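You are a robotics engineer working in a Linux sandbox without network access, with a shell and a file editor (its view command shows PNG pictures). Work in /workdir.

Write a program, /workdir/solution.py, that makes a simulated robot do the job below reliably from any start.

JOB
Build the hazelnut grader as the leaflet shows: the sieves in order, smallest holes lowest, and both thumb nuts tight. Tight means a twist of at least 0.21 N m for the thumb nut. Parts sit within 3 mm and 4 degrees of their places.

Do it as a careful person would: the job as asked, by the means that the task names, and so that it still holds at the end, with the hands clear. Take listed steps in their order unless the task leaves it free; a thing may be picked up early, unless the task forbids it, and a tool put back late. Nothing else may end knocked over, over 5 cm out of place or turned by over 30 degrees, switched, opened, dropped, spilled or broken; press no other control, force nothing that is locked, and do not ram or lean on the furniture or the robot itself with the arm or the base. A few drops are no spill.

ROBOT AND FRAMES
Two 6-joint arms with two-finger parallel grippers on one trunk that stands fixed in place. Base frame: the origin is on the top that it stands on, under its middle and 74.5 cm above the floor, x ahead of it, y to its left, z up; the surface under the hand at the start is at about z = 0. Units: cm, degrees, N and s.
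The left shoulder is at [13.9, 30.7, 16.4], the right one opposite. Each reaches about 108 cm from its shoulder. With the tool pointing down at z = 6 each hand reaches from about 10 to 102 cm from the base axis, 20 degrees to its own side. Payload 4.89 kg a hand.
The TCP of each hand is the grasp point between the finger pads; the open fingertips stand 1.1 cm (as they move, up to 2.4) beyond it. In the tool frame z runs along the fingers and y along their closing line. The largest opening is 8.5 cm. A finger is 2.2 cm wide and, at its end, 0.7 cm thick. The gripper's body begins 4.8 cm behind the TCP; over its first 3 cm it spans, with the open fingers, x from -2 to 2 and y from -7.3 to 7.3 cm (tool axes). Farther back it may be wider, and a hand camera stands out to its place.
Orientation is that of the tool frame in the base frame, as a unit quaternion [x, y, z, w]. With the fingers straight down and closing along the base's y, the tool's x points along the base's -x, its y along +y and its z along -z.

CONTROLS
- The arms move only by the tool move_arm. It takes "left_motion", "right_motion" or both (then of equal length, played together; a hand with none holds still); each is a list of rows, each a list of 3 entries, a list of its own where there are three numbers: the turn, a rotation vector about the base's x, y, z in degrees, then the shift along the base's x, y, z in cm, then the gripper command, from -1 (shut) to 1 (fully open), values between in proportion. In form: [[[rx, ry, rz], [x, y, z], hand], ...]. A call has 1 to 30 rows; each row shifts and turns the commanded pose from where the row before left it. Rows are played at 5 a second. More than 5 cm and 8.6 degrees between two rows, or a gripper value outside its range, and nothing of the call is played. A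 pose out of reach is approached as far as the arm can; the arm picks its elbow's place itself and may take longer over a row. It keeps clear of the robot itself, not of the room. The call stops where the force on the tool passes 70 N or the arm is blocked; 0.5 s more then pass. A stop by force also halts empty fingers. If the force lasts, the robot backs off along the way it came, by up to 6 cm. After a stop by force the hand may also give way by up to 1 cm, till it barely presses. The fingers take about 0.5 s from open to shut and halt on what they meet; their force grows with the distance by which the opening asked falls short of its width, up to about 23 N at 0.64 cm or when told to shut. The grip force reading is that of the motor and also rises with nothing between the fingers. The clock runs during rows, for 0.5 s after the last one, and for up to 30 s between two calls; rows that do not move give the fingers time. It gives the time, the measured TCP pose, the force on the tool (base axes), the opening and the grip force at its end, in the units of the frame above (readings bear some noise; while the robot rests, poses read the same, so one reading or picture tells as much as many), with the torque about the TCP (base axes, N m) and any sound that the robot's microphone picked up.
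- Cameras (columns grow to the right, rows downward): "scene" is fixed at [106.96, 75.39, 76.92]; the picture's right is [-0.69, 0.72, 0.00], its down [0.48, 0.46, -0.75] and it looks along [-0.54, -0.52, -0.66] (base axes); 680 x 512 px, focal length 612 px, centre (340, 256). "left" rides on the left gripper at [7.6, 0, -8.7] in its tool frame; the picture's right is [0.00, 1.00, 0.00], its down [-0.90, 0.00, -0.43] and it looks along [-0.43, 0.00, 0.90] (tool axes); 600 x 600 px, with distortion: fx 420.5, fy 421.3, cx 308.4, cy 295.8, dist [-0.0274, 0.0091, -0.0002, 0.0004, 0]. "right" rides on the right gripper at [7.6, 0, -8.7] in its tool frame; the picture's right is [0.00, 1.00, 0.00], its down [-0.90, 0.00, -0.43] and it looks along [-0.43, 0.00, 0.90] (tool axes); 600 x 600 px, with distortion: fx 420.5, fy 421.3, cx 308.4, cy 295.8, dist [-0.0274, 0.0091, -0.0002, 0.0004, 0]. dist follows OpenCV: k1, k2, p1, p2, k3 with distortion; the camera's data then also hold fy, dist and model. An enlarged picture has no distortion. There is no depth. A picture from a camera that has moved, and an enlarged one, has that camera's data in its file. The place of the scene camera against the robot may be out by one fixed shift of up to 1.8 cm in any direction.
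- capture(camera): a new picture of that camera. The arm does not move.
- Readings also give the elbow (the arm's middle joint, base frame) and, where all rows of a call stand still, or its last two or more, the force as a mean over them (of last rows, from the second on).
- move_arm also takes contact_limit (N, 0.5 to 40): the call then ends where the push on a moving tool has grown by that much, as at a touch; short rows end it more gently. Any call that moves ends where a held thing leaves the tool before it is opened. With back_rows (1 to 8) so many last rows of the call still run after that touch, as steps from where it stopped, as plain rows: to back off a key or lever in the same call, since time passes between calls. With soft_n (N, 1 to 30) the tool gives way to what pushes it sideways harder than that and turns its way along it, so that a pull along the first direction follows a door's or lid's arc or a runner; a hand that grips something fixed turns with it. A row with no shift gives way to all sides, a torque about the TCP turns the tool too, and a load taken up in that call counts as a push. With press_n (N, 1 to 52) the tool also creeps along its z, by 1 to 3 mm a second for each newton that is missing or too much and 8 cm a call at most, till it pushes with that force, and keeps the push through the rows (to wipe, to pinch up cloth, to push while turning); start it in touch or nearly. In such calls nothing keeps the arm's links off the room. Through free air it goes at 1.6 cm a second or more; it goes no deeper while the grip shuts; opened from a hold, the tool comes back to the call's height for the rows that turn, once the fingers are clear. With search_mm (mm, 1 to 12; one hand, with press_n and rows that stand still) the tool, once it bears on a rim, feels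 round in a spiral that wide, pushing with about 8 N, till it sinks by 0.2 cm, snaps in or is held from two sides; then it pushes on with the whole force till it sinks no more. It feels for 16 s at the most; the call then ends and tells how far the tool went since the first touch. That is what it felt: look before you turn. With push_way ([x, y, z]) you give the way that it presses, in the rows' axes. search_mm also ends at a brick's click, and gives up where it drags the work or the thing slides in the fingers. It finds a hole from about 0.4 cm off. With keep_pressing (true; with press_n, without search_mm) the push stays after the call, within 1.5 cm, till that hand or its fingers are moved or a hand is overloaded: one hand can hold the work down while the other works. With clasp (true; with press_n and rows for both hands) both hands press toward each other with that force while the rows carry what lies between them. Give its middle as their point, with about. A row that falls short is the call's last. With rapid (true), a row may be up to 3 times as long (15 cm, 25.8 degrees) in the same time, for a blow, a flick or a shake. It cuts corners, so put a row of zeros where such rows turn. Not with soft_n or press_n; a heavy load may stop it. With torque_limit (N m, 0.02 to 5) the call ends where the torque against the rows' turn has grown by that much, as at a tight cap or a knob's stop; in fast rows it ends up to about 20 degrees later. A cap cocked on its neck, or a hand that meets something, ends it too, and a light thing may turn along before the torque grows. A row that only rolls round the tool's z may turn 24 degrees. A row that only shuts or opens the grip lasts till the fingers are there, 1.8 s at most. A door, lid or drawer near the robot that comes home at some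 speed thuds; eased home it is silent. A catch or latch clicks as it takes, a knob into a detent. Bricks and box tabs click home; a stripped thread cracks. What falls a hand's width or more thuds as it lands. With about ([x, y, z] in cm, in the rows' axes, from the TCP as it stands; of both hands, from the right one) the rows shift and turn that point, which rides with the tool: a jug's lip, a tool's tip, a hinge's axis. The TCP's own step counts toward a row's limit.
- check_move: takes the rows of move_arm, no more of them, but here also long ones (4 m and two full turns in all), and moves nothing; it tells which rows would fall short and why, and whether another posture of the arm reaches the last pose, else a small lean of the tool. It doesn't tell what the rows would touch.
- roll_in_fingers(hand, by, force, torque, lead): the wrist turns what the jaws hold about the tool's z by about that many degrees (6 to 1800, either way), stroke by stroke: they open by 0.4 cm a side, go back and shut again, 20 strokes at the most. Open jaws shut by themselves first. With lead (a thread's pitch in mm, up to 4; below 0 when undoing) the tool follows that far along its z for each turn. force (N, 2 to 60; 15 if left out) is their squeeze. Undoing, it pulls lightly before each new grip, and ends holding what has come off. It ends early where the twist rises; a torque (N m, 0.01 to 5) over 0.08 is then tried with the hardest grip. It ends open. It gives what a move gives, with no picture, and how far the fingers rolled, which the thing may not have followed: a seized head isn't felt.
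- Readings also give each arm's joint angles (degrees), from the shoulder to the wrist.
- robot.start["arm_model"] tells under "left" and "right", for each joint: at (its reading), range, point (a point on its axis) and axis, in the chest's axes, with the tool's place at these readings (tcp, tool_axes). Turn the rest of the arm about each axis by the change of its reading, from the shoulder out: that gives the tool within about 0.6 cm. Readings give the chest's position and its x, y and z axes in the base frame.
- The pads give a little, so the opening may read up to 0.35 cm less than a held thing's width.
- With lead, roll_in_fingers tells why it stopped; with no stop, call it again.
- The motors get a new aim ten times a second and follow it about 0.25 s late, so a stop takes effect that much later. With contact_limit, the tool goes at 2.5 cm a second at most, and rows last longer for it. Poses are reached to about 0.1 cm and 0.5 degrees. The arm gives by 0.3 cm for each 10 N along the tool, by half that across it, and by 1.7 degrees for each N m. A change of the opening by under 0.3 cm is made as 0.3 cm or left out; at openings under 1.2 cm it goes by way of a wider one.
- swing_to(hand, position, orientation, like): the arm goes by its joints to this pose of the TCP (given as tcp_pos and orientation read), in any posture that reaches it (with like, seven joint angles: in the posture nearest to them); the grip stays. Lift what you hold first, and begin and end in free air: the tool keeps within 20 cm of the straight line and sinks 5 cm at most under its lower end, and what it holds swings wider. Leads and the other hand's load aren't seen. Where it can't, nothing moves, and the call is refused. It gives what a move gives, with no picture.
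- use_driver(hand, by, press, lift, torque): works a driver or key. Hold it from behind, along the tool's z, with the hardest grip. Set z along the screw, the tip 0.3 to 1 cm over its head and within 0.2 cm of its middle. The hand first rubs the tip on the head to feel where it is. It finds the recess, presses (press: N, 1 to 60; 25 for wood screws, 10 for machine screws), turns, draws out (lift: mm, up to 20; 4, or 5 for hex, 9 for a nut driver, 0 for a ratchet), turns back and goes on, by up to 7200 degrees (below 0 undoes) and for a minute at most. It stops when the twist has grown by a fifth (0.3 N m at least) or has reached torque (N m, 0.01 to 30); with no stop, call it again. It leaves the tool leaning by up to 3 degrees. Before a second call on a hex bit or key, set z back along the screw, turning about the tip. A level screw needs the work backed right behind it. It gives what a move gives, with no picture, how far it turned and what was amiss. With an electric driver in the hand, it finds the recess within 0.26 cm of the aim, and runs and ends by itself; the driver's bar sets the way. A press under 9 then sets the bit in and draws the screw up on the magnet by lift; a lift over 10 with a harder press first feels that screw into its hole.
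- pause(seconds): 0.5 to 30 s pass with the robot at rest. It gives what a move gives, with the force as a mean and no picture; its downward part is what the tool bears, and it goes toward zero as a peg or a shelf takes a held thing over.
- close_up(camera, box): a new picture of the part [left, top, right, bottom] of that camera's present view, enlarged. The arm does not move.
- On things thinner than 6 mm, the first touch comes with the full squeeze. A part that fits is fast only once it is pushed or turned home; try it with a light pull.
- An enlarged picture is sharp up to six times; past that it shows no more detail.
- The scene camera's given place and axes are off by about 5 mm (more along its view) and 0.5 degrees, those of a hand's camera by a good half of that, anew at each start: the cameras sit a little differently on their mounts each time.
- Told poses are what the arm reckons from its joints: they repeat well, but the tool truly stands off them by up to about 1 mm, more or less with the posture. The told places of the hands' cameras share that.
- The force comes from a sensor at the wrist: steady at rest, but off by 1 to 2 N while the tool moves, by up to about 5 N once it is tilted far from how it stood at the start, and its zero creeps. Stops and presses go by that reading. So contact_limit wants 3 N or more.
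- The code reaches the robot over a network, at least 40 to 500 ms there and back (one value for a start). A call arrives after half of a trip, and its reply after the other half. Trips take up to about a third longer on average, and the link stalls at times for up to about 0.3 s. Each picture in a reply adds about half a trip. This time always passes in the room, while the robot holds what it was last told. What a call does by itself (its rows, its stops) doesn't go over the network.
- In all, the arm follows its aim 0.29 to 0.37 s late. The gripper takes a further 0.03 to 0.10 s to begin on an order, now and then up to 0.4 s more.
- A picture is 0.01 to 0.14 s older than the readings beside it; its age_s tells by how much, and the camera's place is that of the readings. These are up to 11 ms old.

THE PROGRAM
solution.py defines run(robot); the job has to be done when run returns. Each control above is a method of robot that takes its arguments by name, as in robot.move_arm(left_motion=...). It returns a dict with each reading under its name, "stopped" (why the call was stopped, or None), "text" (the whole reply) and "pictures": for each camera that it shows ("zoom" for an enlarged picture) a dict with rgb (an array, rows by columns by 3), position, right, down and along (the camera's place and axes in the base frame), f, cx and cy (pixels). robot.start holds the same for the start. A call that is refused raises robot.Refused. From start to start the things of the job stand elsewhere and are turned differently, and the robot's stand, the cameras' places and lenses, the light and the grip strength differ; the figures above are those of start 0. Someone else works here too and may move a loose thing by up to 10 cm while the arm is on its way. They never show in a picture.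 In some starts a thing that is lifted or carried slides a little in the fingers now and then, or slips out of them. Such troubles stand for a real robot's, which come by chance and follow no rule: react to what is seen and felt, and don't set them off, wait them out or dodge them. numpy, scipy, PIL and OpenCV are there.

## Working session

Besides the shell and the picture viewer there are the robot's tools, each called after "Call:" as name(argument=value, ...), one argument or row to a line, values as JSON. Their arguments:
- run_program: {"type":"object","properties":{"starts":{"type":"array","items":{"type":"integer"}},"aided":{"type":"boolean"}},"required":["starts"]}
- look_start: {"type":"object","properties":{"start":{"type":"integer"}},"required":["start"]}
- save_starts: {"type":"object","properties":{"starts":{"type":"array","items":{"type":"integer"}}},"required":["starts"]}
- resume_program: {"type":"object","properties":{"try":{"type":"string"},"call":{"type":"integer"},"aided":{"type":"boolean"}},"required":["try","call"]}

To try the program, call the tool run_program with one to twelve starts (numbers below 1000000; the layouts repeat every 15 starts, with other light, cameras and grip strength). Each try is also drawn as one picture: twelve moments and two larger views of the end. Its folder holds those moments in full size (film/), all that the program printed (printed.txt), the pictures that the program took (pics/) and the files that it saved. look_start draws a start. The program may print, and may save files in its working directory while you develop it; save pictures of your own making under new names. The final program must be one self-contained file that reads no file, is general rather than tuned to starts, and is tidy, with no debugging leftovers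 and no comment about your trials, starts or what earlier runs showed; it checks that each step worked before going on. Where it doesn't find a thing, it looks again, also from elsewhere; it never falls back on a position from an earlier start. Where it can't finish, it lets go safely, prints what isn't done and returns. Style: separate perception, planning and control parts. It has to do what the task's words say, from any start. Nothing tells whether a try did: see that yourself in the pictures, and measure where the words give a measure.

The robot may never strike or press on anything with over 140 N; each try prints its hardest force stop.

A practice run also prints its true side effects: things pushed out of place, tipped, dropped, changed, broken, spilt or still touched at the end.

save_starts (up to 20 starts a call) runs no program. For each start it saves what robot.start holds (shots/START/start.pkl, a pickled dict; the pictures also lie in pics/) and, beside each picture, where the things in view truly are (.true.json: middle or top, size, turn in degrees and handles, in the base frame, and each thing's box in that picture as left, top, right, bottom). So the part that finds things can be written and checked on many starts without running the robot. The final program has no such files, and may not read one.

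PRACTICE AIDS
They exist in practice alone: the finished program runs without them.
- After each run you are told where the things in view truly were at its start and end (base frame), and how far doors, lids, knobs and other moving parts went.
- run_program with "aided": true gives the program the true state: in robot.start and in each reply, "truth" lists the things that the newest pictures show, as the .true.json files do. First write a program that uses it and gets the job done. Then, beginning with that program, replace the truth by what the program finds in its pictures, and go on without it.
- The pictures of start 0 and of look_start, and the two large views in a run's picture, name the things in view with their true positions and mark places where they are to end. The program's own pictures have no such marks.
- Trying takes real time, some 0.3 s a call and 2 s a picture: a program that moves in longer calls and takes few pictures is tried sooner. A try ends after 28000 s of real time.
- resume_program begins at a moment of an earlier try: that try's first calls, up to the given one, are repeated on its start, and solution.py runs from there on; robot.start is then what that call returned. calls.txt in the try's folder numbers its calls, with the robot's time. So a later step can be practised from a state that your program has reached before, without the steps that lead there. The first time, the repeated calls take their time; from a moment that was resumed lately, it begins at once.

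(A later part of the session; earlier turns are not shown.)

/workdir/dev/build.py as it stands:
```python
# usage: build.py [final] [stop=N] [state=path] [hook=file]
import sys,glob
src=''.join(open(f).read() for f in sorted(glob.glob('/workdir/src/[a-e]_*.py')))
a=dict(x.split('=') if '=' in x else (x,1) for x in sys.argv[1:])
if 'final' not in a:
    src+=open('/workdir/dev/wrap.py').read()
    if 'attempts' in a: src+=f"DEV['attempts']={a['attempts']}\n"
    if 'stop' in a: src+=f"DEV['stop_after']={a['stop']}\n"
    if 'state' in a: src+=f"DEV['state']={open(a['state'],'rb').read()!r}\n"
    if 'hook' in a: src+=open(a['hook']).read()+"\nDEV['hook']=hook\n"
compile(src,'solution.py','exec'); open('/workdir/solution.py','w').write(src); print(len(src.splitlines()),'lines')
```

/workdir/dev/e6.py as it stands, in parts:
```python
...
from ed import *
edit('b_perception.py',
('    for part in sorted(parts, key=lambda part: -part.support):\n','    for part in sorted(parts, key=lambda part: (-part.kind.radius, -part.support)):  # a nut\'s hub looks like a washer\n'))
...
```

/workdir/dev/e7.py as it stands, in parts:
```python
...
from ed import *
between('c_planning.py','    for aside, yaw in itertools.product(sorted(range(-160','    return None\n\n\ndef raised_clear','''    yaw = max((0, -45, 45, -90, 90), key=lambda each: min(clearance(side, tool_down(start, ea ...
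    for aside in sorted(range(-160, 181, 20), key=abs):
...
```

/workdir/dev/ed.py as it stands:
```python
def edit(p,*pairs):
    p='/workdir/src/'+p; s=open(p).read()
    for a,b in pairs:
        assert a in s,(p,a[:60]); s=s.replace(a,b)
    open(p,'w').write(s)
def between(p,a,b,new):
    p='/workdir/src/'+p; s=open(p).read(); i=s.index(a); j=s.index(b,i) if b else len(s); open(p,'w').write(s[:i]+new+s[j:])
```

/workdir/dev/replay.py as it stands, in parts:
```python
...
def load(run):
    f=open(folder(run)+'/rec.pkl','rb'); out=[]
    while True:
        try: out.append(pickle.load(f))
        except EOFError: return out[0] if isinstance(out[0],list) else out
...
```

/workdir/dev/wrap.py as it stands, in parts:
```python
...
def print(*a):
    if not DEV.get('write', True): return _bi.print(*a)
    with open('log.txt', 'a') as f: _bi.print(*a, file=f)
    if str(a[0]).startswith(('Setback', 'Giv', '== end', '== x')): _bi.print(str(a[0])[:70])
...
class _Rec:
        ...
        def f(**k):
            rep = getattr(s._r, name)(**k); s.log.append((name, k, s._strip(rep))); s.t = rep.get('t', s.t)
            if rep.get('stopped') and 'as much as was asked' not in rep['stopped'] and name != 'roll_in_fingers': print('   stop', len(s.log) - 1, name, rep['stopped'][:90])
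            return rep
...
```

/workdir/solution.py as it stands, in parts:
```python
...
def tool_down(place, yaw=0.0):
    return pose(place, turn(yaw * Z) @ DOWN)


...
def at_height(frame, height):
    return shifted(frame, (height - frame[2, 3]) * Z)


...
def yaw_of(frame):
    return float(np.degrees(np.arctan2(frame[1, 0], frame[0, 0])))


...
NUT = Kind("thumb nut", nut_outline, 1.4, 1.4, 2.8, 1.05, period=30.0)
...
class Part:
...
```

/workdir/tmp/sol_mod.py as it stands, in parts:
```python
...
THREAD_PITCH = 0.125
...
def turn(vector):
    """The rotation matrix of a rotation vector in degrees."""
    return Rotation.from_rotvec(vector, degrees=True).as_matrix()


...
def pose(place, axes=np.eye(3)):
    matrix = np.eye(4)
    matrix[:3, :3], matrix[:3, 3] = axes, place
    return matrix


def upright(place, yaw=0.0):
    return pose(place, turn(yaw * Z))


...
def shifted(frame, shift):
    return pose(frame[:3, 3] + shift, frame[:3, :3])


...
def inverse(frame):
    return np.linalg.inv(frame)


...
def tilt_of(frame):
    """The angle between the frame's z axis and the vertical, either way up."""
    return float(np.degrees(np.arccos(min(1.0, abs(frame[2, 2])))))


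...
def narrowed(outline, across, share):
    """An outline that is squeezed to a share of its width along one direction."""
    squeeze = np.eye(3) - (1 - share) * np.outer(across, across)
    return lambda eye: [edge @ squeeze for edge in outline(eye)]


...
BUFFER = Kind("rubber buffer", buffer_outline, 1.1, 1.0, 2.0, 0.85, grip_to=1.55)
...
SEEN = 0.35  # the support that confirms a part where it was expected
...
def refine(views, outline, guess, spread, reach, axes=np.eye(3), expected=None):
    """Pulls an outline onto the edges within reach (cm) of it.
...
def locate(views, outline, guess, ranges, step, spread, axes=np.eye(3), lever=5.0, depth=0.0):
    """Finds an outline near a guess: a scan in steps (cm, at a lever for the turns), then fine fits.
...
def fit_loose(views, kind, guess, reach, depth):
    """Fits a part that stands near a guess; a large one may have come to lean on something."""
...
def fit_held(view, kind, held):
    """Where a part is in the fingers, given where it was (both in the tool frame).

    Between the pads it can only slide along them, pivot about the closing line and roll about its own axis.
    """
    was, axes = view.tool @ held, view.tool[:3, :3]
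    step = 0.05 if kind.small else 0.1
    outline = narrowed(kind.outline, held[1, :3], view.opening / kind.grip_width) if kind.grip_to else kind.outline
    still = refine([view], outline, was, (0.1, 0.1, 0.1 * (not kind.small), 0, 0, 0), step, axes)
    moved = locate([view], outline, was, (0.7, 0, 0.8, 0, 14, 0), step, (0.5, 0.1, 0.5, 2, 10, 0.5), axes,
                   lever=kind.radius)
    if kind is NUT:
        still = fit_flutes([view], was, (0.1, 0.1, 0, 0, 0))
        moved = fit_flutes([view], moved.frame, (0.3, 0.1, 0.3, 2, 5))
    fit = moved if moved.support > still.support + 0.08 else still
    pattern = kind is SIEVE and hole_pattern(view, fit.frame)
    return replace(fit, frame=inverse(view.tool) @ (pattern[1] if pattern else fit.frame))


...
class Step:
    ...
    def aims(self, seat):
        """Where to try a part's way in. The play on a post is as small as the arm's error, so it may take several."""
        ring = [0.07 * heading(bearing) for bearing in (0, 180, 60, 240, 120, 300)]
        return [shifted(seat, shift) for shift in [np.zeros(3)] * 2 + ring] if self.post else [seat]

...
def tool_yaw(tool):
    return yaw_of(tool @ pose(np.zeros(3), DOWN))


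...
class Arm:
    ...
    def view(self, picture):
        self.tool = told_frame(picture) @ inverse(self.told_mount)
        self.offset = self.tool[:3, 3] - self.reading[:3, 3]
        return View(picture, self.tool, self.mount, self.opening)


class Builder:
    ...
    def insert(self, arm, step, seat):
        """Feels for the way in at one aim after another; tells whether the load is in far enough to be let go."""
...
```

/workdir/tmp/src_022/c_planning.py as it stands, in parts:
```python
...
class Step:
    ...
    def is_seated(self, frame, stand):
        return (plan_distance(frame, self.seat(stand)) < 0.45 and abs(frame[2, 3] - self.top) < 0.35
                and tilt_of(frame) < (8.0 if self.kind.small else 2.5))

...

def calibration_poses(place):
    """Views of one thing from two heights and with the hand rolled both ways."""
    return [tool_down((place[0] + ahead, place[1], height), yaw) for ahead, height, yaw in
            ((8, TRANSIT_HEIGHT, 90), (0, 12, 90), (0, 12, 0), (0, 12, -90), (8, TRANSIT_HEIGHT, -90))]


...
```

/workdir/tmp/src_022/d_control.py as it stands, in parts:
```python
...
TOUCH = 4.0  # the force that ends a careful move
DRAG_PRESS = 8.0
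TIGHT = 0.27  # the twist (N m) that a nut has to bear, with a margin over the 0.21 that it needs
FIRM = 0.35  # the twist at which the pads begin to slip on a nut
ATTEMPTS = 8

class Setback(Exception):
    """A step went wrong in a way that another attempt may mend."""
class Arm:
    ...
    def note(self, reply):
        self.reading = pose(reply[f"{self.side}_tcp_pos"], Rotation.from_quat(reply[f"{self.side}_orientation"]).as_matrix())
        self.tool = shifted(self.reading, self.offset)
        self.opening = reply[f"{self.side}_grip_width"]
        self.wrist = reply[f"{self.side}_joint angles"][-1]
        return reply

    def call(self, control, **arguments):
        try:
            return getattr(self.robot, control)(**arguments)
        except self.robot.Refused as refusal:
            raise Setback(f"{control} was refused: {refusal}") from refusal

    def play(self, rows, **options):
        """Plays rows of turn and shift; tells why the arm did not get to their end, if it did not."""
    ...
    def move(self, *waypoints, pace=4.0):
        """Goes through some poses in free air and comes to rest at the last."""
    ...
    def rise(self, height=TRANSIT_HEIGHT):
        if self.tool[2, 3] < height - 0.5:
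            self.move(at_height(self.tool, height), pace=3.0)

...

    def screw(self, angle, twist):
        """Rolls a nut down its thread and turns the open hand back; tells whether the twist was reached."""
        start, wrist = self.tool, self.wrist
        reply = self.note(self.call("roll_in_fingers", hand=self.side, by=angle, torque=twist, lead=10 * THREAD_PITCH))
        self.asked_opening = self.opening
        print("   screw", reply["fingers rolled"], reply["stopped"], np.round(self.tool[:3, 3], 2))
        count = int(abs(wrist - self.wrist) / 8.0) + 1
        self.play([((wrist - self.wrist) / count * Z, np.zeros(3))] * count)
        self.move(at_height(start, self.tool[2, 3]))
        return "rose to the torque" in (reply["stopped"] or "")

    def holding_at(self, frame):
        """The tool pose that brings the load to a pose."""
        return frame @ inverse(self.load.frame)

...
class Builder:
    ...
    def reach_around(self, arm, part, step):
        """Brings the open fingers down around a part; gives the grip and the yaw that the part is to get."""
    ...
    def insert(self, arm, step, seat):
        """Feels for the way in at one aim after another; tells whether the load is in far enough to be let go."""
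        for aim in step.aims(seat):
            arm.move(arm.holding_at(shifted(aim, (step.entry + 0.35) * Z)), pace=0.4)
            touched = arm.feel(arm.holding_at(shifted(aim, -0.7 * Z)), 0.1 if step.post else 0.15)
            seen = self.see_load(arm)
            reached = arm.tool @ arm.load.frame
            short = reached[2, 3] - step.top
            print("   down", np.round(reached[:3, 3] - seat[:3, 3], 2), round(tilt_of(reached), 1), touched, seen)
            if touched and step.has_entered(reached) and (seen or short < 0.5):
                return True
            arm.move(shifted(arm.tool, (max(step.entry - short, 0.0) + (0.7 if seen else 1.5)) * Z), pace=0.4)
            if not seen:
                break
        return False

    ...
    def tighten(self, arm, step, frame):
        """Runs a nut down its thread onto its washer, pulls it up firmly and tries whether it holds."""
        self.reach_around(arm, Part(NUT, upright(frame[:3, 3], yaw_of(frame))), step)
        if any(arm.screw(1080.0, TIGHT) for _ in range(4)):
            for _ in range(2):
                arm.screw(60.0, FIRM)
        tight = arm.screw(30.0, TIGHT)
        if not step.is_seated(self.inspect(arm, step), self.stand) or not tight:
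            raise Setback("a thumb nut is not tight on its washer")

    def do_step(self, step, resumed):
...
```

View /workdir/tmp/a.png

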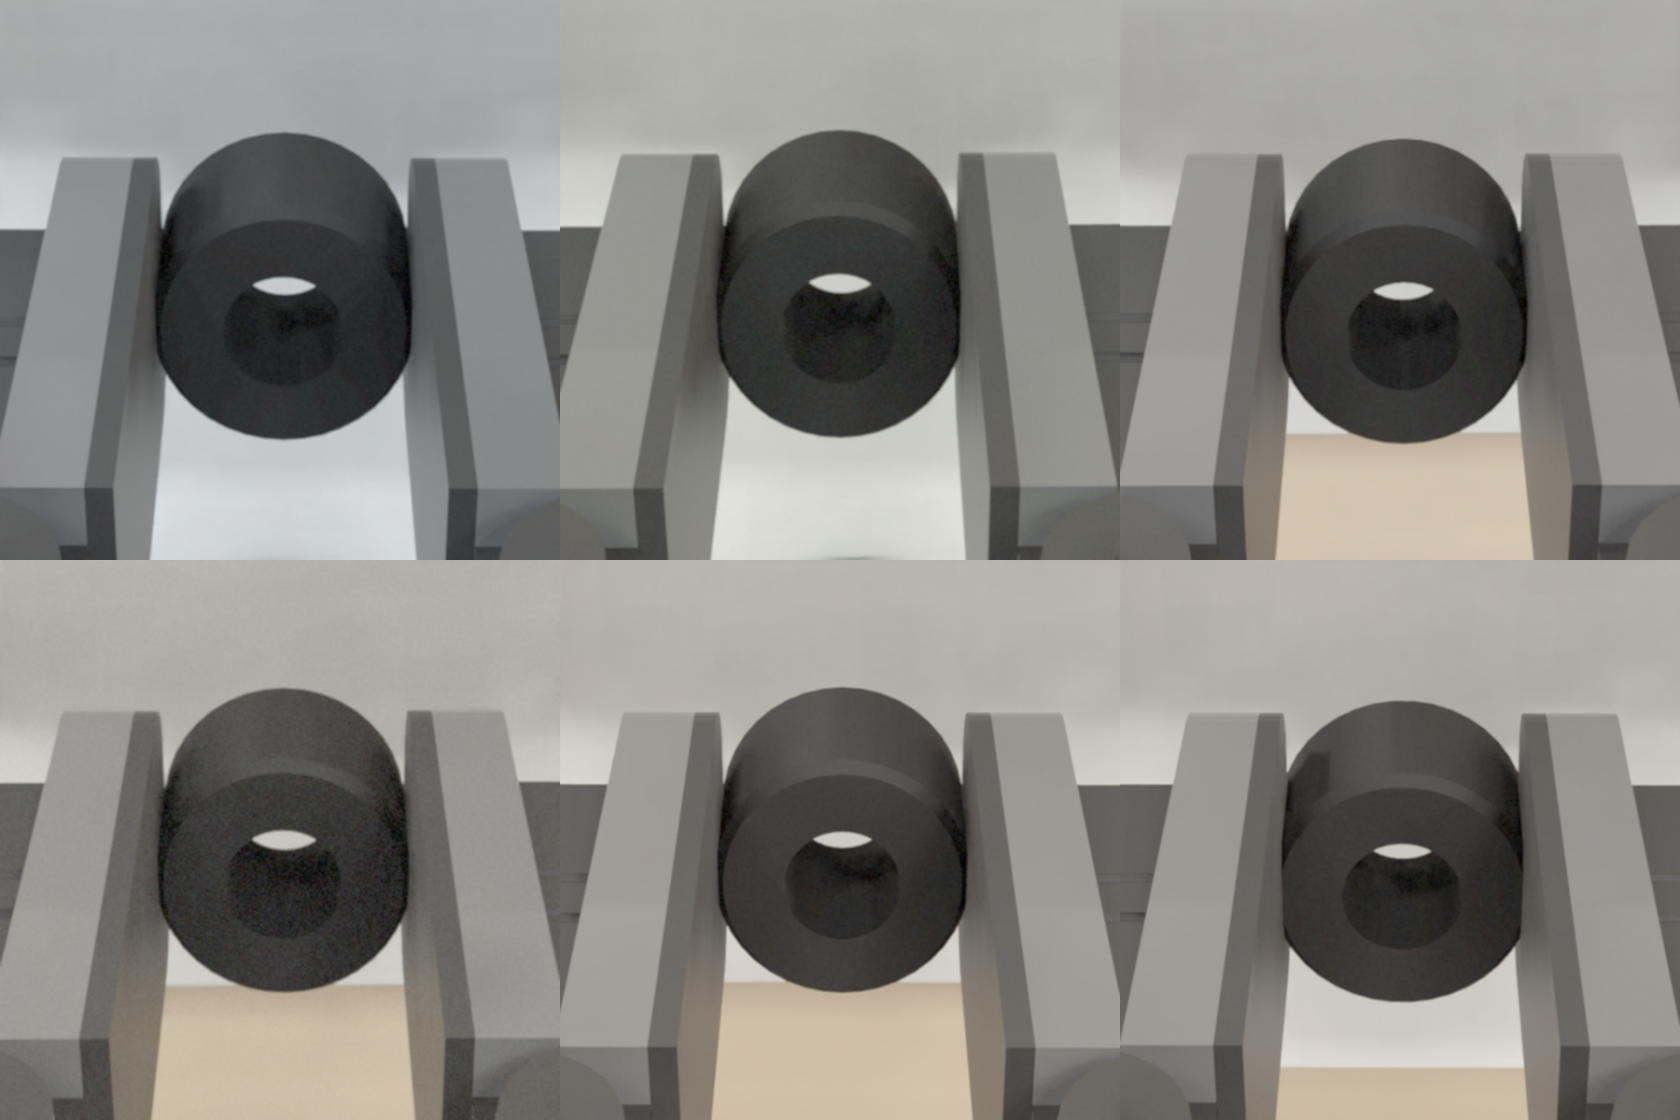

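```bash
cd /workdir && cat > dev/x3.py <<'E'
import sys; sys.path.insert(0,'/workdir/dev')
from replay import *
from sol_mod import *
out=pickle.load(open('/workdir/tmp/buffers.pkl','rb'))
shares=np.arange(.84,1.001,.01)
for o in out:
    b=fit_loose(o['before'][:2],BUFFER,upright((*o['tcp'][:2],1.9)),.9,1.)
    v=o['first']; held=inverse(shifted(v.tool,-2*Z))@b.frame; held[1,3]=0; o['held']=held
    fs=[refine([v],narrowed(BUFFER.outline,held[1,:3],s),v.tool@held,(.1,.1,0,0,0,0),.05,v.tool[:3,:3]) for s in shares]
    k=int(np.argmax(np.convolve([f.support for f in fs],[.25,.5,.25],'same'))); j=np.abs(shares-v.opening/2).argmin()
    print(o['run'],v.opening,'z %.2f'%b.frame[2,3],held[:3,3].round(2),'best %.2f sup %.2f'%(shares[k],fs[k].support),'model sup %.2f'%fs[j].support,(inverse(v.tool)@fs[k].frame)[:3,3].round(2))
pickle.dump(out,open('/workdir/tmp/buffers.pkl','wb'))
E
time python dev/x3.py
```

```text
23_100 1.84 z 1.89 [-0.    0.    1.52] best 0.92 sup 0.84 model sup 0.84 [0.02 0.03 1.52]
23_100 1.84 z 1.91 [0.02 0.   1.55] best 0.92 sup 0.90 model sup 0.90 [0.07 0.03 1.55]
23_101 1.8 z 1.90 [-0.05  0.    1.48] best 0.90 sup 0.96 model sup 0.96 [0.03 0.01 1.48]
23_101 1.8 z 1.92 [0.02 0.   1.45] best 0.90 sup 0.96 model sup 0.96 [0.03 0.01 1.45]
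23_102 1.77 z 1.91 [0.02 0.   1.54] best 0.87 sup 0.88 model sup 0.88 [ 0.03 -0.02  1.54]
23_102 1.77 z 1.90 [0.04 0.   1.62] best 0.88 sup 0.93 model sup 0.93 [ 0.02 -0.02  1.62]
23_103 1.76 z 1.91 [0.04 0.   1.56] best 0.89 sup 0.98 model sup 0.98 [0.04 0.01 1.56]
23_103 1.81 z 1.95 [-0.01  0.    1.5 ] best 0.89 sup 1.00 model sup 1.00 [0.01 0.01 1.5 ]
23_104 1.77 z 1.90 [0.02 0.   1.54] best 0.90 sup 0.91 model sup 0.81 [-0.    0.01  1.54]
23_104 1.77 z 1.89 [-0.02  0.    1.47] best 0.89 sup 0.94 model sup 0.94 [-0.03  0.01  1.47]
23_105 1.79 z 1.91 [-0.    0.    1.56] best 0.91 sup 0.86 model sup 0.83 [-0.02  0.02  1.56]
23_105 1.76 z 1.88 [-0.01  0.    1.52] best 0.89 sup 0.86 model sup 0.85 [0.01 0.02 1.52]
23_106 1.76 z 1.87 [-0.02  0.    1.51] best 0.89 sup 0.95 model sup 0.97 [0.03 0.   1.51]
23_106 1.76 z 1.89 [0.05 0.   1.53] best 0.88 sup 0.99 model sup 0.99 [0.03 0.   1.53]
23_107 1.79 z 1.94 [0.05 0.   1.56] best 0.90 sup 0.92 model sup 0.92 [0.05 0.   1.56]
23_107 1.79 z 1.96 [0.05 0.   1.47] best 0.89 sup 0.91 model sup 0.91 [0.05 0.   1.47]
23_108 1.78 z 1.94 [-0.01  0.    1.53] best 0.89 sup 0.98 model sup 0.98 [ 0.04 -0.01  1.53]
23_108 1.81 z 1.93 [-0.06  0.    1.54] best 0.90 sup 1.00 model sup 1.00 [-0.05 -0.01  1.54]
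23_109 1.81 z 1.91 [-0.01  0.    1.54] best 0.91 sup 0.93 model sup 0.93 [0.   0.   1.54]
23_109 1.81 z 1.91 [-0.02  0.    1.52] best 0.89 sup 0.95 model sup 0.93 [0.01 0.   1.52]
23_109 1.73 z 1.98 [-0.01  0.    1.49] best 0.92 sup 0.94 model sup 0.58 [-0.07  0.    1.49]
real	0m20.532s
user	0m17.988s
sys	0m2.513s
```

```bash
cd /workdir && grep -B1 -h "  twist" runs/02[01]_*/log.txt | cut -c1-230 | head -50; grep -h -A3 "screw" runs/01[5-9]_*/log.txt 2>/dev/null | grep screw | cut -c1-60 | head -30; grep -n "TIGHT\|def screw" -A1 tmp/src_021/d_control.py | head -40
```

```text
   screw 0.0 the twist at the wrist rose to the torque asked for [46.91 23.38 27.1 ]
  twist 0.21 879 [('sieve ', [47.2, 15.6, 13.0], 92.0, 0), ('thumb ', [47.0, 23.4, 25.0], 119.0, 0)]
   screw 0.0 the twist at the wrist rose to the torque asked for [46.9  23.37 27.12]
  twist 0.3 884 [('sieve ', [47.2, 15.6, 13.0], 92.0, 0), ('thumb ', [47.0, 23.4, 25.0], 119.0, 0)]
   screw 90.0 None [46.98 23.5  27.07]
  twist 0.4 889 [('sieve ', [47.2, 15.6, 13.0], 92.0, 0), ('thumb ', [47.0, 23.4, 25.0], 119.0, 0)]
   screw 90.0 None [47.   23.37 27.06]
  twist 0.5 894 [('sieve ', [47.2, 15.6, 13.0], 92.0, 0), ('thumb ', [47.0, 23.4, 25.0], 119.0, 0)]
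   screw 90.0 None [46.99 23.42 27.06]
  twist 0.7 899 [('sieve ', [47.2, 15.6, 13.0], 92.0, 0), ('thumb ', [47.0, 23.4, 25.0], 118.0, 0)]
--
   screw 0.0 the twist at the wrist rose to the torque asked for [45.79  7.64 27.02]
  twist 0.21 969 [('sieve ', [45.9, 15.5, 13.0], 90.0, 0), ('thumb ', [49.1, 26.4, 1.7], 91.0, 14)]
   screw 0.0 the twist at the wrist rose to the torque asked for [45.77  7.67 27.03]
  twist 0.3 974 [('sieve ', [45.9, 15.5, 13.0], 90.0, 0), ('thumb ', [49.1, 26.4, 1.7], 91.0, 14)]
   screw 0.0 the twist at the wrist rose to the torque asked for [45.76  7.66 27.03]
  twist 0.4 979 [('sieve ', [45.9, 15.5, 13.0], 90.0, 0), ('thumb ', [49.1, 26.4, 1.7], 91.0, 14)]
   screw 0.0 the twist at the wrist rose to the torque asked for [45.79  7.67 27.04]
  twist 0.5 984 [('sieve ', [45.9, 15.5, 13.0], 90.0, 0), ('thumb ', [49.1, 26.4, 1.7], 91.0, 14)]
   screw 90.0 None [45.75  7.61 26.99]
  twist 0.7 989 [('sieve ', [45.8, 15.5, 13.0], 90.0, 0), ('thumb ', [49.1, 26.4, 1.7], 91.0, 14)]
--
   screw 8.0 the twist at the wrist rose to the torque asked for [45.59 23.29 27.03]
  twist 0.21 736 [('sieve ', [45.9, 15.5, 13.0], 90.0, 0), ('thumb ', [45.9, 23.3, 25.0], 154.0, 0)]
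   screw 8.0 the twist at the wrist rose to the torque asked for [45.59 23.33 27.01]
  twist 0.3 741 [('sieve ', [45.9, 15.5, 13.0], 90.0, 0), ('thumb ', [45.9, 23.3, 25.0], 154.0, 0)]
   screw 90.0 None [45.7  23.42 26.97]
  twist 0.4 746 [('sieve ', [45.9, 15.5, 13.0], 90.0, 0), ('thumb ', [45.8, 23.3, 25.0], 153.0, 0)]
   screw 90.0 None [45.69 23.38 26.97]
  twist 0.5 751 [('sieve ', [45.9, 15.5, 13.0], 90.0, 0), ('thumb ', [45.8, 23.3, 25.0], 153.0, 0)]
   screw 90.0 None [45.67 23.52 26.92]
  twist 0.7 756 [('sieve ', [45.9, 15.5, 13.0], 90.0, 0), ('thumb ', [45.8, 23.3, 25.0], 153.0, 0)]
--
   screw 0.0 the twist at the wrist rose to the torque asked for [45.84 23.3  26.98]
  twist 0.21 913 [('sieve ', [45.8, 15.5, 13.0], 90.0, 0), ('thumb ', [45.8, 23.3, 25.0], 134.0, 0)]
   screw 8.0 the twist at the wrist rose to the torque asked for [45.83 23.29 26.98]
  twist 0.3 918 [('sieve ', [45.8, 15.5, 13.0], 90.0, 0), ('thumb ', [45.8, 23.3, 25.0], 132.0, 0)]
   screw 8.0 the twist at the wrist rose to the torque asked for [45.83 23.3  26.98]
  twist 0.4 923 [('sieve ', [45.8, 15.5, 13.0], 90.0, 0), ('thumb ', [45.8, 23.3, 25.0], 131.0, 0)]
   screw 8.0 the twist at the wrist rose to the torque asked for [45.81 23.3  26.96]
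  twist 0.5 928 [('sieve ', [45.8, 15.5, 13.0], 90.0, 0), ('thumb ', [45.8, 23.3, 25.0], 132.0, 0)]
   screw 90.0 None [45.88 23.33 26.92]
  twist 0.7 933 [('sieve ', [45.8, 15.5, 13.0], 90.0, 0), ('thumb ', [45.8, 23.3, 25.0], 131.0, 0)]
--
   screw 0.0 the twist at the wrist rose to the torque asked for [47.07  7.37 27.  ]
  twist 0.21 746 [('sieve ', [47.1, 15.2, 13.0], 89.0, 0), ('thumb ', [46.9, 7.4, 25.0], 118.0, 0)]
   screw 39.0 the twist at the wrist rose to the torque asked for [46.92  7.32 26.98]
  twist 0.3 751 [('sieve ', [47.0, 15.2, 13.0], 89.0, 0), ('thumb ', [46.9, 7.4, 25.0], 114.0, 0)]
   screw 0.0 the twist at the wrist rose to the torque asked for [47.04  7.32 27.  ]
  twist 0.4 756 [('sieve ', [47.0, 15.2, 13.0], 89.0, 0), ('thumb ', [46.9, 7.4, 25.0], 114.0, 0)]
10:TIGHT = 0.3  # the twist (N m) that the nuts get, with a margin over the 0.21 that they need
11-ATTEMPTS = 8
--
108:    def screw(self, angle):
109-        """Rolls a nut down its thread and turns the open hand back; tells whether the nut came tight."""
--
111:        reply = self.note(self.call("roll_in_fingers", hand=self.side, by=angle, torque=TIGHT, lead=10 * THREAD_PITCH))
112-        self.asked_opening = self.opening
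```

```bash
cd /workdir && python dev/replay.py 23_104 436 466 | cut -c1-150; grep -n "roll_in" runs/023_start104/calls.txt | head -8; grep -n "roll_in" runs/023_start107/calls.txt | head -8;  grep -n "roll_in" runs/023_start106/calls.txt | head -4
```

```text
436 move_ l 1019.9 [45.85, 12.23, 32.74] yaw 0.3 tilt 0.1 w 4.6 F [-0.1, -0.5, 0.5] T [0.06, -0.05, 0.0] 
437 close_up l [126, 230, 262, 365]
438 move_ l 1025.8 [46.01, 3.23, 32.72] yaw 1.1 tilt 0.2 w 4.6 F [0.3, -0.1, 0.7] T [0.0, 0.01, 0.01] 
439 close_up l [357, 237, 489, 369]
440 move_ l 1028.6 [45.8, 12.25, 32.76] yaw 1.1 tilt 0.2 w 4.6 F [0.0, -0.5, 0.3] T [0.07, -0.03, 0.0] 
441 close_up l [129, 236, 260, 368]
442 move_ l 1033.0 [45.94, 7.71, 30.65] yaw 1.1 tilt 0.2 w 4.6 F [0.3, 0.1, 0.6] T [-0.03, 0.02, 0.0] 
443 move_ l 1035.2 [45.93, 7.75, 29.43] yaw 1.1 tilt 0.2 w 4.6 F [-0.4, 0.1, 0.7] T [-0.02, -0.08, 0.02] 
444 close_up l [245, 272, 373, 400]
445 move_ l 1038.6 [45.95, 7.74, 27.69] yaw 1.1 tilt 0.2 w 4.6 F [0.1, -0.3, 0.8] T [0.03, -0.01, 0.01] 
446 roll_ l 1103.2 [45.9, 7.72, 27.44] yaw -178.9 tilt 0.9 w 4.21 F [-0.3, 0.2, 0.1] T [-0.03, -0.07, -0.01] 
447 move_ l 1108.8 [45.94, 7.68, 27.45] yaw 1.1 tilt 0.8 w 4.21 F [-0.2, 0.2, 0.5] T [-0.03, -0.06, 0.0] 
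448 move_ l 1110.6 [45.95, 7.81, 27.42] yaw 1.0 tilt 0.3 w 4.21 F [0.1, -0.4, 0.4] T [0.05, -0.01, 0.01] 
449 roll_ l 1174.3 [45.85, 7.7, 27.08] yaw -179.1 tilt 0.8 w 4.21 F [-0.4, -0.6, 0.7] T [0.07, -0.09, 0.01] 
450 move_ l 1179.9 [45.79, 7.73, 27.08] yaw 0.3 tilt 0.5 w 4.21 F [0.3, 0.3, 0.1] T [-0.05, 0.02, 0.0] 
451 move_ l 1181.7 [46.01, 7.78, 27.1] yaw 1.3 tilt 0.5 w 4.21 F [-0.5, -0.3, 0.5] T [0.03, -0.09, -0.01] 
452 roll_ l 1194.4 [45.99, 7.68, 27.13] yaw -28.3 tilt 0.4 w 4.24 F [0.0, 0.6, 0.0] T [-0.1, -0.03, 0.01] the twist at the wrist rose to the torque as
453 move_ l 1196.2 [46.0, 7.67, 27.13] yaw 0.9 tilt 0.4 w 4.24 F [-0.2, -0.3, 0.0] T [0.02, -0.05, 0.02] 
454 move_ l 1198.0 [46.0, 7.83, 27.11] yaw 1.3 tilt 0.6 w 4.24 F [-0.2, 0.4, 0.5] T [-0.06, -0.05, 0.0] 
455 roll_ l 1214.1 [45.96, 7.69, 27.13] yaw -34.6 tilt 0.5 w 4.24 F [-0.4, 0.0, -0.2] T [-0.01, -0.08, -0.01] the twist at the wrist rose to the torqu
456 move_ l 1216.1 [45.96, 7.68, 27.12] yaw 1.6 tilt 0.5 w 4.24 F [0.3, -0.4, 0.5] T [0.05, 0.02, 0.01] 
457 move_ l 1217.9 [45.96, 7.83, 27.12] yaw 1.5 tilt 0.5 w 4.24 F [0.1, -0.4, 0.4] T [0.06, 0.0, 0.0] 
458 roll_ l 1225.8 [45.95, 7.66, 27.14] yaw -58.9 tilt 0.6 w 4.11 F [-0.2, 0.1, 0.1] T [-0.02, -0.04, 0.01] 
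459 move_ l 1228.4 [45.95, 7.64, 27.12] yaw 1.6 tilt 0.6 w 4.11 F [0.3, -0.1, 0.3] T [0.01, 0.02, 0.0] 
460 move_ l 1230.2 [45.93, 7.78, 27.12] yaw 1.4 tilt 0.5 w 4.08 F [0.1, -0.5, 0.6] T [0.05, -0.01, 0.0] 
461 roll_ l 1236.6 [45.92, 7.72, 27.15] yaw -28.5 tilt 0.2 w 4.08 F [-0.2, -0.2, 0.2] T [0.04, -0.04, 0.0] 
462 move_ l 1238.4 [45.91, 7.72, 27.14] yaw 1.5 tilt 0.3 w 4.08 F [-0.2, -0.1, 0.4] T [0.0, -0.06, 0.0] 
463 move_ l 1240.2 [45.94, 7.79, 27.12] yaw 1.3 tilt 0.3 w 4.08 F [-0.2, 0.3, 0.6] T [-0.04, -0.05, 0.0] 
464 move_ l 1242.4 [45.95, 7.8, 32.16] yaw 1.3 tilt 0.4 w 4.08 F [-0.3, 0.4, 0.2] T [-0.08, -0.08, -0.01] 
465 move_ l 1245.0 [46.06, 3.31, 32.19] yaw 1.3 tilt 0.4 w 4.08 F [0.0, 0.2, 0.4] T [-0.03, -0.02, 0.03] 
466 close_up l [354, 232, 495, 373]
446:446 1103.2 s roll_in_fingers
449:449 1174.3 s roll_in_fingers
452:452 1194.4 s roll_in_fingers
455:455 1214.1 s roll_in_fingers
458:458 1225.8 s roll_in_fingers
461:461 1236.6 s roll_in_fingers
486:486 1298.4 s roll_in_fingers
489:489 1309.6 s roll_in_fingers
439:439 1014.0 s roll_in_fingers
442:442 1085.3 s roll_in_fingers
445:445 1104.9 s roll_in_fingers
448:448 1115.4 s roll_in_fingers
451:451 1134.4 s roll_in_fingers
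454:454 1144.7 s roll_in_fingers
479:479 1215.2 s roll_in_fingers
482:482 1225.0 s roll_in_fingers
436:436 1025.8 s roll_in_fingers
439:439 1098.7 s roll_in_fingers
442:442 1119.9 s roll_in_fingers
445:445 1138.5 s roll_in_fingers
```

```bash
cd /workdir && python - <<'E'
import sys; sys.path.insert(0,'dev')
from ed import *
edit('b_perception.py',('''    outline = narrowed(kind.outline, held[1, :3], view.opening / kind.grip_width) if kind.grip_to else kind.outline
    still = refine([view], outline, was, (0.1, 0.1, 0.1 * (not kind.small), 0, 0, 0), step, axes)
    moved = locate([view], outline, was, (0.7, 0, 0.8, 0, 14, 0), step, (0.5, 0.1, 0.5, 2, 10, 0.5), axes,
                   lever=kind.radius)
''','''    shares = view.opening / kind.grip_width + np.arange(0, 0.09, 0.02) if kind.grip_to else [1.0]  # rubber squashes
    outlines = [narrowed(kind.outline, held[1, :3], share) for share in shares]
    still, outline = max(((refine([view], each, was, (0.1, 0.1, 0.1 * (not kind.small), 0, 0, 0), step, axes), each)
                          for each in outlines), key=lambda pair: pair[0].support)
    moved = locate([view], outline, was, (0.7, 0, 0.8, 0, 14, 0), step, (0.5, 0.1, 0.5, 2, 10, 0.5), axes,
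                   lever=kind.radius)
'''))
E
cat > dev/x4.py <<'E'
import sys; sys.path.insert(0,'/workdir/dev')
from replay import *
from sol_mod import *
out=pickle.load(open('/workdir/tmp/buffers.pkl','rb'))
for o in out:
    held=o['held']; s=''
    for j,v in [(0,o['first'])]+o['later'][:5]:
        f=fit_held(v,BUFFER,held)
        if f.support>SEEN: held=f.frame
        s+=' | %.2f %.2f t%.0f s%.2f'%(held[0,3],held[2,3],tilt_of(held),f.support)
    print(o['run'],s)
E
time python dev/x4.py
```

```text
23_100  | 0.02 1.52 t0 s0.84 | 0.02 1.52 t0 s0.82 | 0.01 1.52 t0 s0.45
23_100  | 0.07 1.55 t0 s0.90 | 0.07 1.55 t0 s0.86 | 0.07 1.55 t0 s0.31
23_101  | 0.03 1.48 t0 s0.96 | 0.03 1.48 t0 s0.89 | 0.03 1.48 t0 s0.38
23_101  | 0.03 1.45 t0 s0.96 | 0.03 1.45 t0 s0.90 | 0.03 1.45 t0 s0.42
23_102  | 0.03 1.54 t0 s0.84 | 0.03 1.54 t0 s0.83 | 0.02 1.54 t0 s0.49
23_102  | 0.02 1.62 t0 s0.93 | 0.02 1.62 t0 s0.86 | 0.02 1.62 t0 s0.45
23_103  | 0.04 1.56 t0 s0.98 | 0.04 1.56 t0 s0.89 | 0.03 1.56 t0 s0.44
23_103  | 0.01 1.50 t0 s1.00 | 0.01 1.50 t0 s0.93 | 0.00 1.50 t0 s0.97 | 0.00 1.50 t0 s0.65
23_104  | 0.00 1.54 t0 s0.91 | 0.00 1.54 t0 s0.84 | -0.01 1.54 t0 s0.38
23_104  | -0.03 1.47 t0 s0.94 | -0.03 1.47 t0 s0.85 | -0.04 1.47 t0 s0.87 | -0.04 1.47 t0 s0.31
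23_105  | -0.02 1.56 t0 s0.86 | -0.02 1.56 t0 s0.87 | -0.03 1.56 t0 s0.40
23_105  | 0.01 1.52 t0 s0.85 | 0.01 1.52 t0 s0.82 | 0.01 1.52 t0 s0.84 | 0.00 1.52 t0 s0.83 | -0.01 1.52 t0 s0.40
23_106  | 0.03 1.51 t0 s0.97 | 0.03 1.51 t0 s0.86 | 0.03 1.51 t0 s0.37
23_106  | 0.03 1.53 t0 s0.99 | 0.03 1.53 t0 s0.88 | 0.03 1.53 t0 s0.34
23_107  | 0.05 1.56 t0 s0.92 | 0.05 1.56 t0 s0.88 | 0.05 1.56 t0 s0.33
23_107  | 0.05 1.47 t0 s0.92 | 0.05 1.47 t0 s0.84 | -0.04 1.50 t5 s0.89 | -0.04 1.50 t5 s0.43
23_108  | 0.04 1.53 t0 s0.98 | 0.02 1.53 t0 s0.91 | 0.02 1.53 t0 s0.40
23_108  | -0.05 1.54 t0 s0.99 | -0.05 1.54 t0 s0.93 | -0.05 1.54 t0 s0.42
23_109  | 0.00 1.54 t0 s0.93 | 0.00 1.54 t0 s0.84 | -0.01 1.54 t0 s0.45
23_109  | 0.01 1.52 t0 s0.93
23_109  | -0.07 1.49 t0 s0.95 | -0.07 1.49 t0 s0.95 | -0.30 1.56 t6 s0.90 | -0.53 1.50 t15 s0.86 | -0.55 1.30 t25 s0.95 | -0.68 1.21 t34 s0.68
real	0m25.650s
user	0m23.665s
sys	0m2.048s
```

```bash
cd /workdir && python - <<'E'
import sys; sys.path.insert(0,'dev')
from ed import *
edit('d_control.py',('''        for aim in step.aims(seat):
            arm.move(''','''        for aim in step.aims(seat):
            if tilt_of(arm.load.frame) > PIVOT_LIMIT:
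                raise Setback(f"the {step.kind.name} has turned in the fingers")
            arm.move('''),('''DRAG_PRESS = 8.0
''','''DRAG_PRESS = 8.0
PIVOT_LIMIT = 15.0  # a load that has pivoted further in the fingers is laid down and taken anew
'''),('''    def screw(self, angle, twist):''','''    def screw(self, angle, twist, squeeze=15.0):'''),
('''        reply = self.note(self.call("roll_in_fingers", hand=self.side, by=angle, torque=twist, lead=10 * THREAD_PITCH))''',
'''        reply = self.note(self.call("roll_in_fingers", hand=self.side, by=angle, force=squeeze, torque=twist,
                                    lead=10 * THREAD_PITCH))'''))
E
cat > dev/k8.py <<'E'
def hook(b, rec):
    arm = b.arms['left']; arm.asked_opening = arm.opening
    def yaw():
        r = rec.close_up(camera='left', box=[200, 250, 420, 470]); return [(t['yaw'], t['centre'][2]) for t in r.get('truth', []) if 'nut' in t['name']]
    print('start', yaw())
    for a, t, f in ((360, .12, 15), (90, .16, 15), (90, .21, 15), (360, .24, 15), (90, .24, 60), (60, .35, 60), (60, .35, 60), (90, .24, 60), (90, .24, 15), (90, .27, 60), (90, .3, 60)):
        r = arm.screw(a, t, f); print('  try', a, t, f, r, yaw(), rec.t)
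    for extra in (8, 7, 8):
        arm.move(pose(arm.tool[:3, 3], turn(extra * Z) @ arm.tool[:3, :3]))
        for t in (.24, .35):
            r = arm.screw(60, t, 60); print('  phase', round(tool_yaw(arm.tool)), t, r, yaw(), rec.t)
    arm.rise()
E
python dev/build.py state=runs/023_start107/state_14.pkl hook=dev/k8.py
```

```text
1831 lines
```

Call:
resume_program(
  try="023_start107",
  call=444,
  aided=true,
)

```text
start 107: the program ran to its end; ended at 1393 s after 73 calls; force stops 0; side effects: none; picture: runs/024_start107/film.png
truly, at the start (base frame, cm): sieve stand middle [47.1, 15.2, 13.0], turned 89.0 degrees; catch pan middle [61.0, -2.7, 2.3], turned 90.0 degrees; sieve middle [39.0, -2.6, 2.3], turned 90.0 degrees; sieve middle [50.9, 33.5, 2.3], turned 90.0 degrees; sieve middle [61.0, -24.7, 2.3], turned 90.0 degrees; sieve middle [37.9, 47.0, 2.3], turned 90.0 degrees; sieve middle [39.0, -24.6, 2.3], turned 90.0 degrees; sieve middle [50.0, -13.6, 2.3], turned 90.0 degrees; sieve middle [50.9, 47.0, 2.3], turned 90.0 degrees; sieve lid middle [37.9, 33.5, 2.2], turned 90.0 degrees; clamp bar middle [42.9, 58.0, 1.3], turned -180.0 degrees; rubber buffer middle [56.4, 58.0, 1.4], turned 90.0 degrees; washer middle [62.9, 46.5, 1.7], turned 90.0 degrees; rubber buffer middle [62.4, 58.0, 1.4], turned 90.0 degrees; washer middle [62.9, 51.0, 1.7], turned 90.0 degrees; thumb nut middle [61.9, 31.5, 1.5], turned 90.0 degrees
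truly, at the end (base frame, cm): sieve stand middle [47.0, 15.2, 13.0], turned 89.0 degrees; catch pan middle [47.1, 15.2, 3.1], turned 162.0 degrees; sieve middle [47.1, 15.2, 5.3], turned 88.0 degrees; sieve middle [47.0, 15.2, 7.5], turned 89.0 degrees; sieve middle [47.0, 15.2, 9.7], turned 89.0 degrees; sieve middle [47.1, 15.2, 11.9], turned 89.0 degrees; sieve middle [47.1, 15.2, 14.1], turned 89.0 degrees; sieve middle [47.0, 15.1, 16.3], turned 89.0 degrees; sieve middle [47.0, 15.2, 18.5], turned 89.0 degrees; sieve lid middle [47.0, 15.1, 20.6], turned 119.0 degrees; clamp bar middle [47.1, 15.1, 22.6], turned -91.0 degrees; rubber buffer middle [46.9, 7.4, 23.6], turned 88.0 degrees; washer middle [47.1, 23.0, 24.2], turned 84.0 degrees; rubber buffer middle [47.1, 23.0, 23.6], turned 83.0 degrees; washer middle [46.8, 7.4, 24.2], turned 88.0 degrees; thumb nut middle [61.9, 31.5, 1.5], turned 90.0 degrees
```

```bash
cd /workdir && stat -c %y runs/024_start107/log.txt && grep -E "start|try|phase|screw" runs/024_start107/log.txt | cut -c1-120 | sed 's/the twist at the wrist rose to the torque asked for/STOP/'
```

```text
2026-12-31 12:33:29.403357237 +0000
start [(90.0, 1.5)]
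   screw 14.0 STOP [46.97  7.4  26.95]
  try 360 0.12 15 True [(90.0, 1.5)] 1108.9
   screw 16.0 STOP [47.04  7.35 26.97]
  try 90 0.16 15 True [(90.0, 1.5)] 1125.3
   screw 20.0 STOP [47.06  7.36 27.  ]
  try 90 0.21 15 True [(90.0, 1.5)] 1141.8
   screw 20.0 STOP [47.    7.37 27.04]
  try 360 0.24 15 True [(90.0, 1.5)] 1158.9
   screw 55.0 STOP [46.95  7.37 27.05]
  try 90 0.24 60 True [(90.0, 1.5)] 1179.0
   screw 47.0 STOP [47.01  7.32 27.05]
  try 60 0.35 60 True [(90.0, 1.5)] 1199.4
   screw 60.0 None [47.07  7.27 27.04]
  try 60 0.35 60 False [(90.0, 1.5)] 1211.0
   screw 55.0 STOP [47.    7.34 27.  ]
  try 90 0.24 60 True [(90.0, 1.5)] 1231.5
   screw 34.0 STOP [47.06  7.25 27.02]
  try 90 0.24 15 True [(90.0, 1.5)] 1249.0
   screw 70.0 STOP [46.94  7.32 27.03]
  try 90 0.27 60 True [(90.0, 1.5)] 1270.4
   screw 56.0 STOP [47.07  7.22 27.02]
  try 90 0.3 60 True [(90.0, 1.5)] 1291.2
   screw 60.0 None [47.16  7.1  27.02]
  phase 6 0.24 False [(90.0, 1.5)] 1304.5
   screw 60.0 None [47.04  7.1  27.01]
  phase 6 0.35 False [(90.0, 1.5)] 1316.1
   screw 1.0 STOP [47.1   7.41 27.06]
  phase 13 0.24 True [(90.0, 1.5)] 1334.2
   screw 0.0 STOP [47.12  7.41 27.1 ]
  phase 13 0.35 True [(90.0, 1.5)] 1350.6
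   screw 9.0 STOP [47.05  7.4  27.13]
  phase 21 0.24 True [(90.0, 1.5)] 1368.7
   screw 60.0 None [47.02  7.23 27.17]
  phase 21 0.35 False [(90.0, 1.5)] 1390.3
```

```bash
cd /workdir && python - <<'E'
import sys; sys.path.insert(0,'dev')
from ed import *
between('d_control.py','    def screw(self','    def holding_at','''    def screw(self, start, angle, twist, squeeze):
        """Rolls a nut down its thread from a tool pose and turns the open hand back; tells whether the twist was reached."""
        self.move(at_height(start, self.tool[2, 3]))
        wrist = self.wrist
        reply = self.note(self.call("roll_in_fingers", hand=self.side, by=angle, force=squeeze, torque=twist,
                                    lead=10 * THREAD_PITCH))
        self.asked_opening = self.opening
        print("   screw", angle, twist, reply["fingers rolled"], bool(reply["stopped"]), np.round(self.tool[:3, 3], 2))
        count = int(abs(wrist - self.wrist) / 8.0) + 1
        self.play([((wrist - self.wrist) / count * Z, np.zeros(3))] * count)
        return "rose to the torque" in (reply["stopped"] or "")

''')
between('d_control.py','        self.reach_around(arm, Part(NUT','        if not step.is_seated(self.inspect','''        self.reach_around(arm, Part(NUT, upright(frame[:3, 3], yaw_of(frame))), step)
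        starts = flute_phases(arm.tool)

        def bears(twist, angle, squeeze=HARDEST_GRIP, rolls=4):
            return any(arm.screw(start, angle, twist, squeeze) for start in starts[:rolls])

        tight = bears(TIGHT, 1080.0, LIGHT_GRIP) and (bears(FIRM, 60.0, rolls=2) or bears(TIGHT, 90.0))
''')
edit('d_control.py',('''TIGHT = 0.27  # the twist (N m) that a nut has to bear, with a margin over the 0.21 that it needs
FIRM = 0.35  # the twist at which the pads begin to slip on a nut
''','''LIGHT_GRIP, HARDEST_GRIP = 15.0, 60.0
TIGHT = 0.25  # the twist (N m) that a nut has to bear twice, with a margin over the 0.21 that it needs
FIRM = 0.35  # the twist that it gets unless the pads slip first
'''))
edit('c_planning.py',('''def calibration_poses(place):''','''def flute_phases(tool):
    """A tool pose at several yaws, since the pads hold a nut better at some places on its flutes than at others."""
    return [tool_down(tool[:3, 3], tool_yaw(tool) + share * NUT.period) for share in (0.0, 0.5, 0.25, -0.25)]


def calibration_poses(place):'''))
p='dev/build.py'; s=open(p).read()
s=s.replace("if 'final' not in a:","if 'final' in a: src=''.join(l for l in src.splitlines(True) if not l.lstrip().startswith('print(\"   '))\nelse:")
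open(p,'w').write(s)
E
python dev/build.py final && grep -n "print(" solution.py && awk 'length>125' solution.py && sed -n '/def tighten/,/def do_step/p' solution.py
cat > dev/lint.py <<'E'
import ast,re,builtins,symtable,sys
src=open('/workdir/solution.py').read(); t=ast.parse(src)
names=[n.name for n in ast.walk(t) if isinstance(n,(ast.FunctionDef,ast.ClassDef))]+[x.id for n in t.body if isinstance(n,ast.Assign) for tg in n.targets for x in ast.walk(tg) if isinstance(x,ast.Name)]
print('unused',[n for n in names if len(re.findall(r'\b'+n+r'\b',src))<2])
top=symtable.symtable(src,'s','exec'); G={s.get_name() for s in top.get_symbols() if s.is_assigned() or s.is_imported()}|set(dir(builtins))
def walk(tb):
    for s in tb.get_symbols():
        if s.is_global() and s.is_referenced() and s.get_name() not in G: print('undefined',tb.get_name(),s.get_name())
    for c in tb.get_children(): walk(c)
walk(top)
for f in ast.walk(t):
    if isinstance(f,ast.FunctionDef):
        ld={n.id for n in ast.walk(f) if isinstance(n,ast.Name) and isinstance(n.ctx,ast.Load)}
        st={n.id for n in ast.walk(f) if isinstance(n,ast.Name) and isinstance(n.ctx,ast.Store)}|{a.arg for a in f.args.args}
        if st-ld-{'_','self'}: print('unused local',f.name,st-ld-{'_','self'})
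E
python dev/lint.py
```

```text
1753 lines
1722:                print(f"Setback: {setback}.")
1747:        print("The grader is built and both thumb nuts are tight.")
1749:        print(f"Giving up: {setback}. Not done: {', '.join(step.kind.name for step in builder.to_do)}.")
1753:        print(f"The hands could not withdraw: {setback}.")
    profiles = [(1.15, [(inner - 0.03, tip + 0.05), (inner + 0.8, tip + 0.05), (inner + 0.8, tip - 4), (inner - 0.03, tip - 4)]),
        rooms = [clearance(side, tool_down(start + along * direction, yaw), 0.0, obstacles) for along in np.linspace(0, length, 9)]
                    view.cover(np.concatenate([circle(radius, height, 16) for height in (STAND_PLATE, top)])[:, 0] + [x, y, 0])
        fixed = [(self.stand @ pose(post * POST_OFFSET * X), 1.0) for post in (-1, 1)] + [(self.stand, 0.0 if ledge else 4.0)]
            if not part.kind.rolls or not part.fallen and plan_grip(arm.side, part, step.seat(self.stand), self.obstacles(but=part)):
    def tighten(self, arm, step, frame):
        """Runs a nut down its thread onto its washer, pulls it up firmly and tries whether it holds."""
        self.reach_around(arm, Part(NUT, upright(frame[:3, 3], yaw_of(frame))), step)
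        starts = flute_phases(arm.tool)

        def bears(twist, angle, squeeze=HARDEST_GRIP, rolls=4):
            return any(arm.screw(start, angle, twist, squeeze) for start in starts[:rolls])

        tight = bears(TIGHT, 1080.0, LIGHT_GRIP) and (bears(FIRM, 60.0, rolls=2) or bears(TIGHT, 90.0))
        if not step.is_seated(self.inspect(arm, step), self.stand) or not tight:
            raise Setback("a thumb nut is not tight on its washer")

    def do_step(self, step, resumed):
unused ['run']
unused local mat_outline {'eye'}
unused local corner_outline {'eye'}
```

```bash
cd /workdir && cp solution.py tmp/final_a.py && cp -r src tmp/src_025
```

```text
(no output)
```

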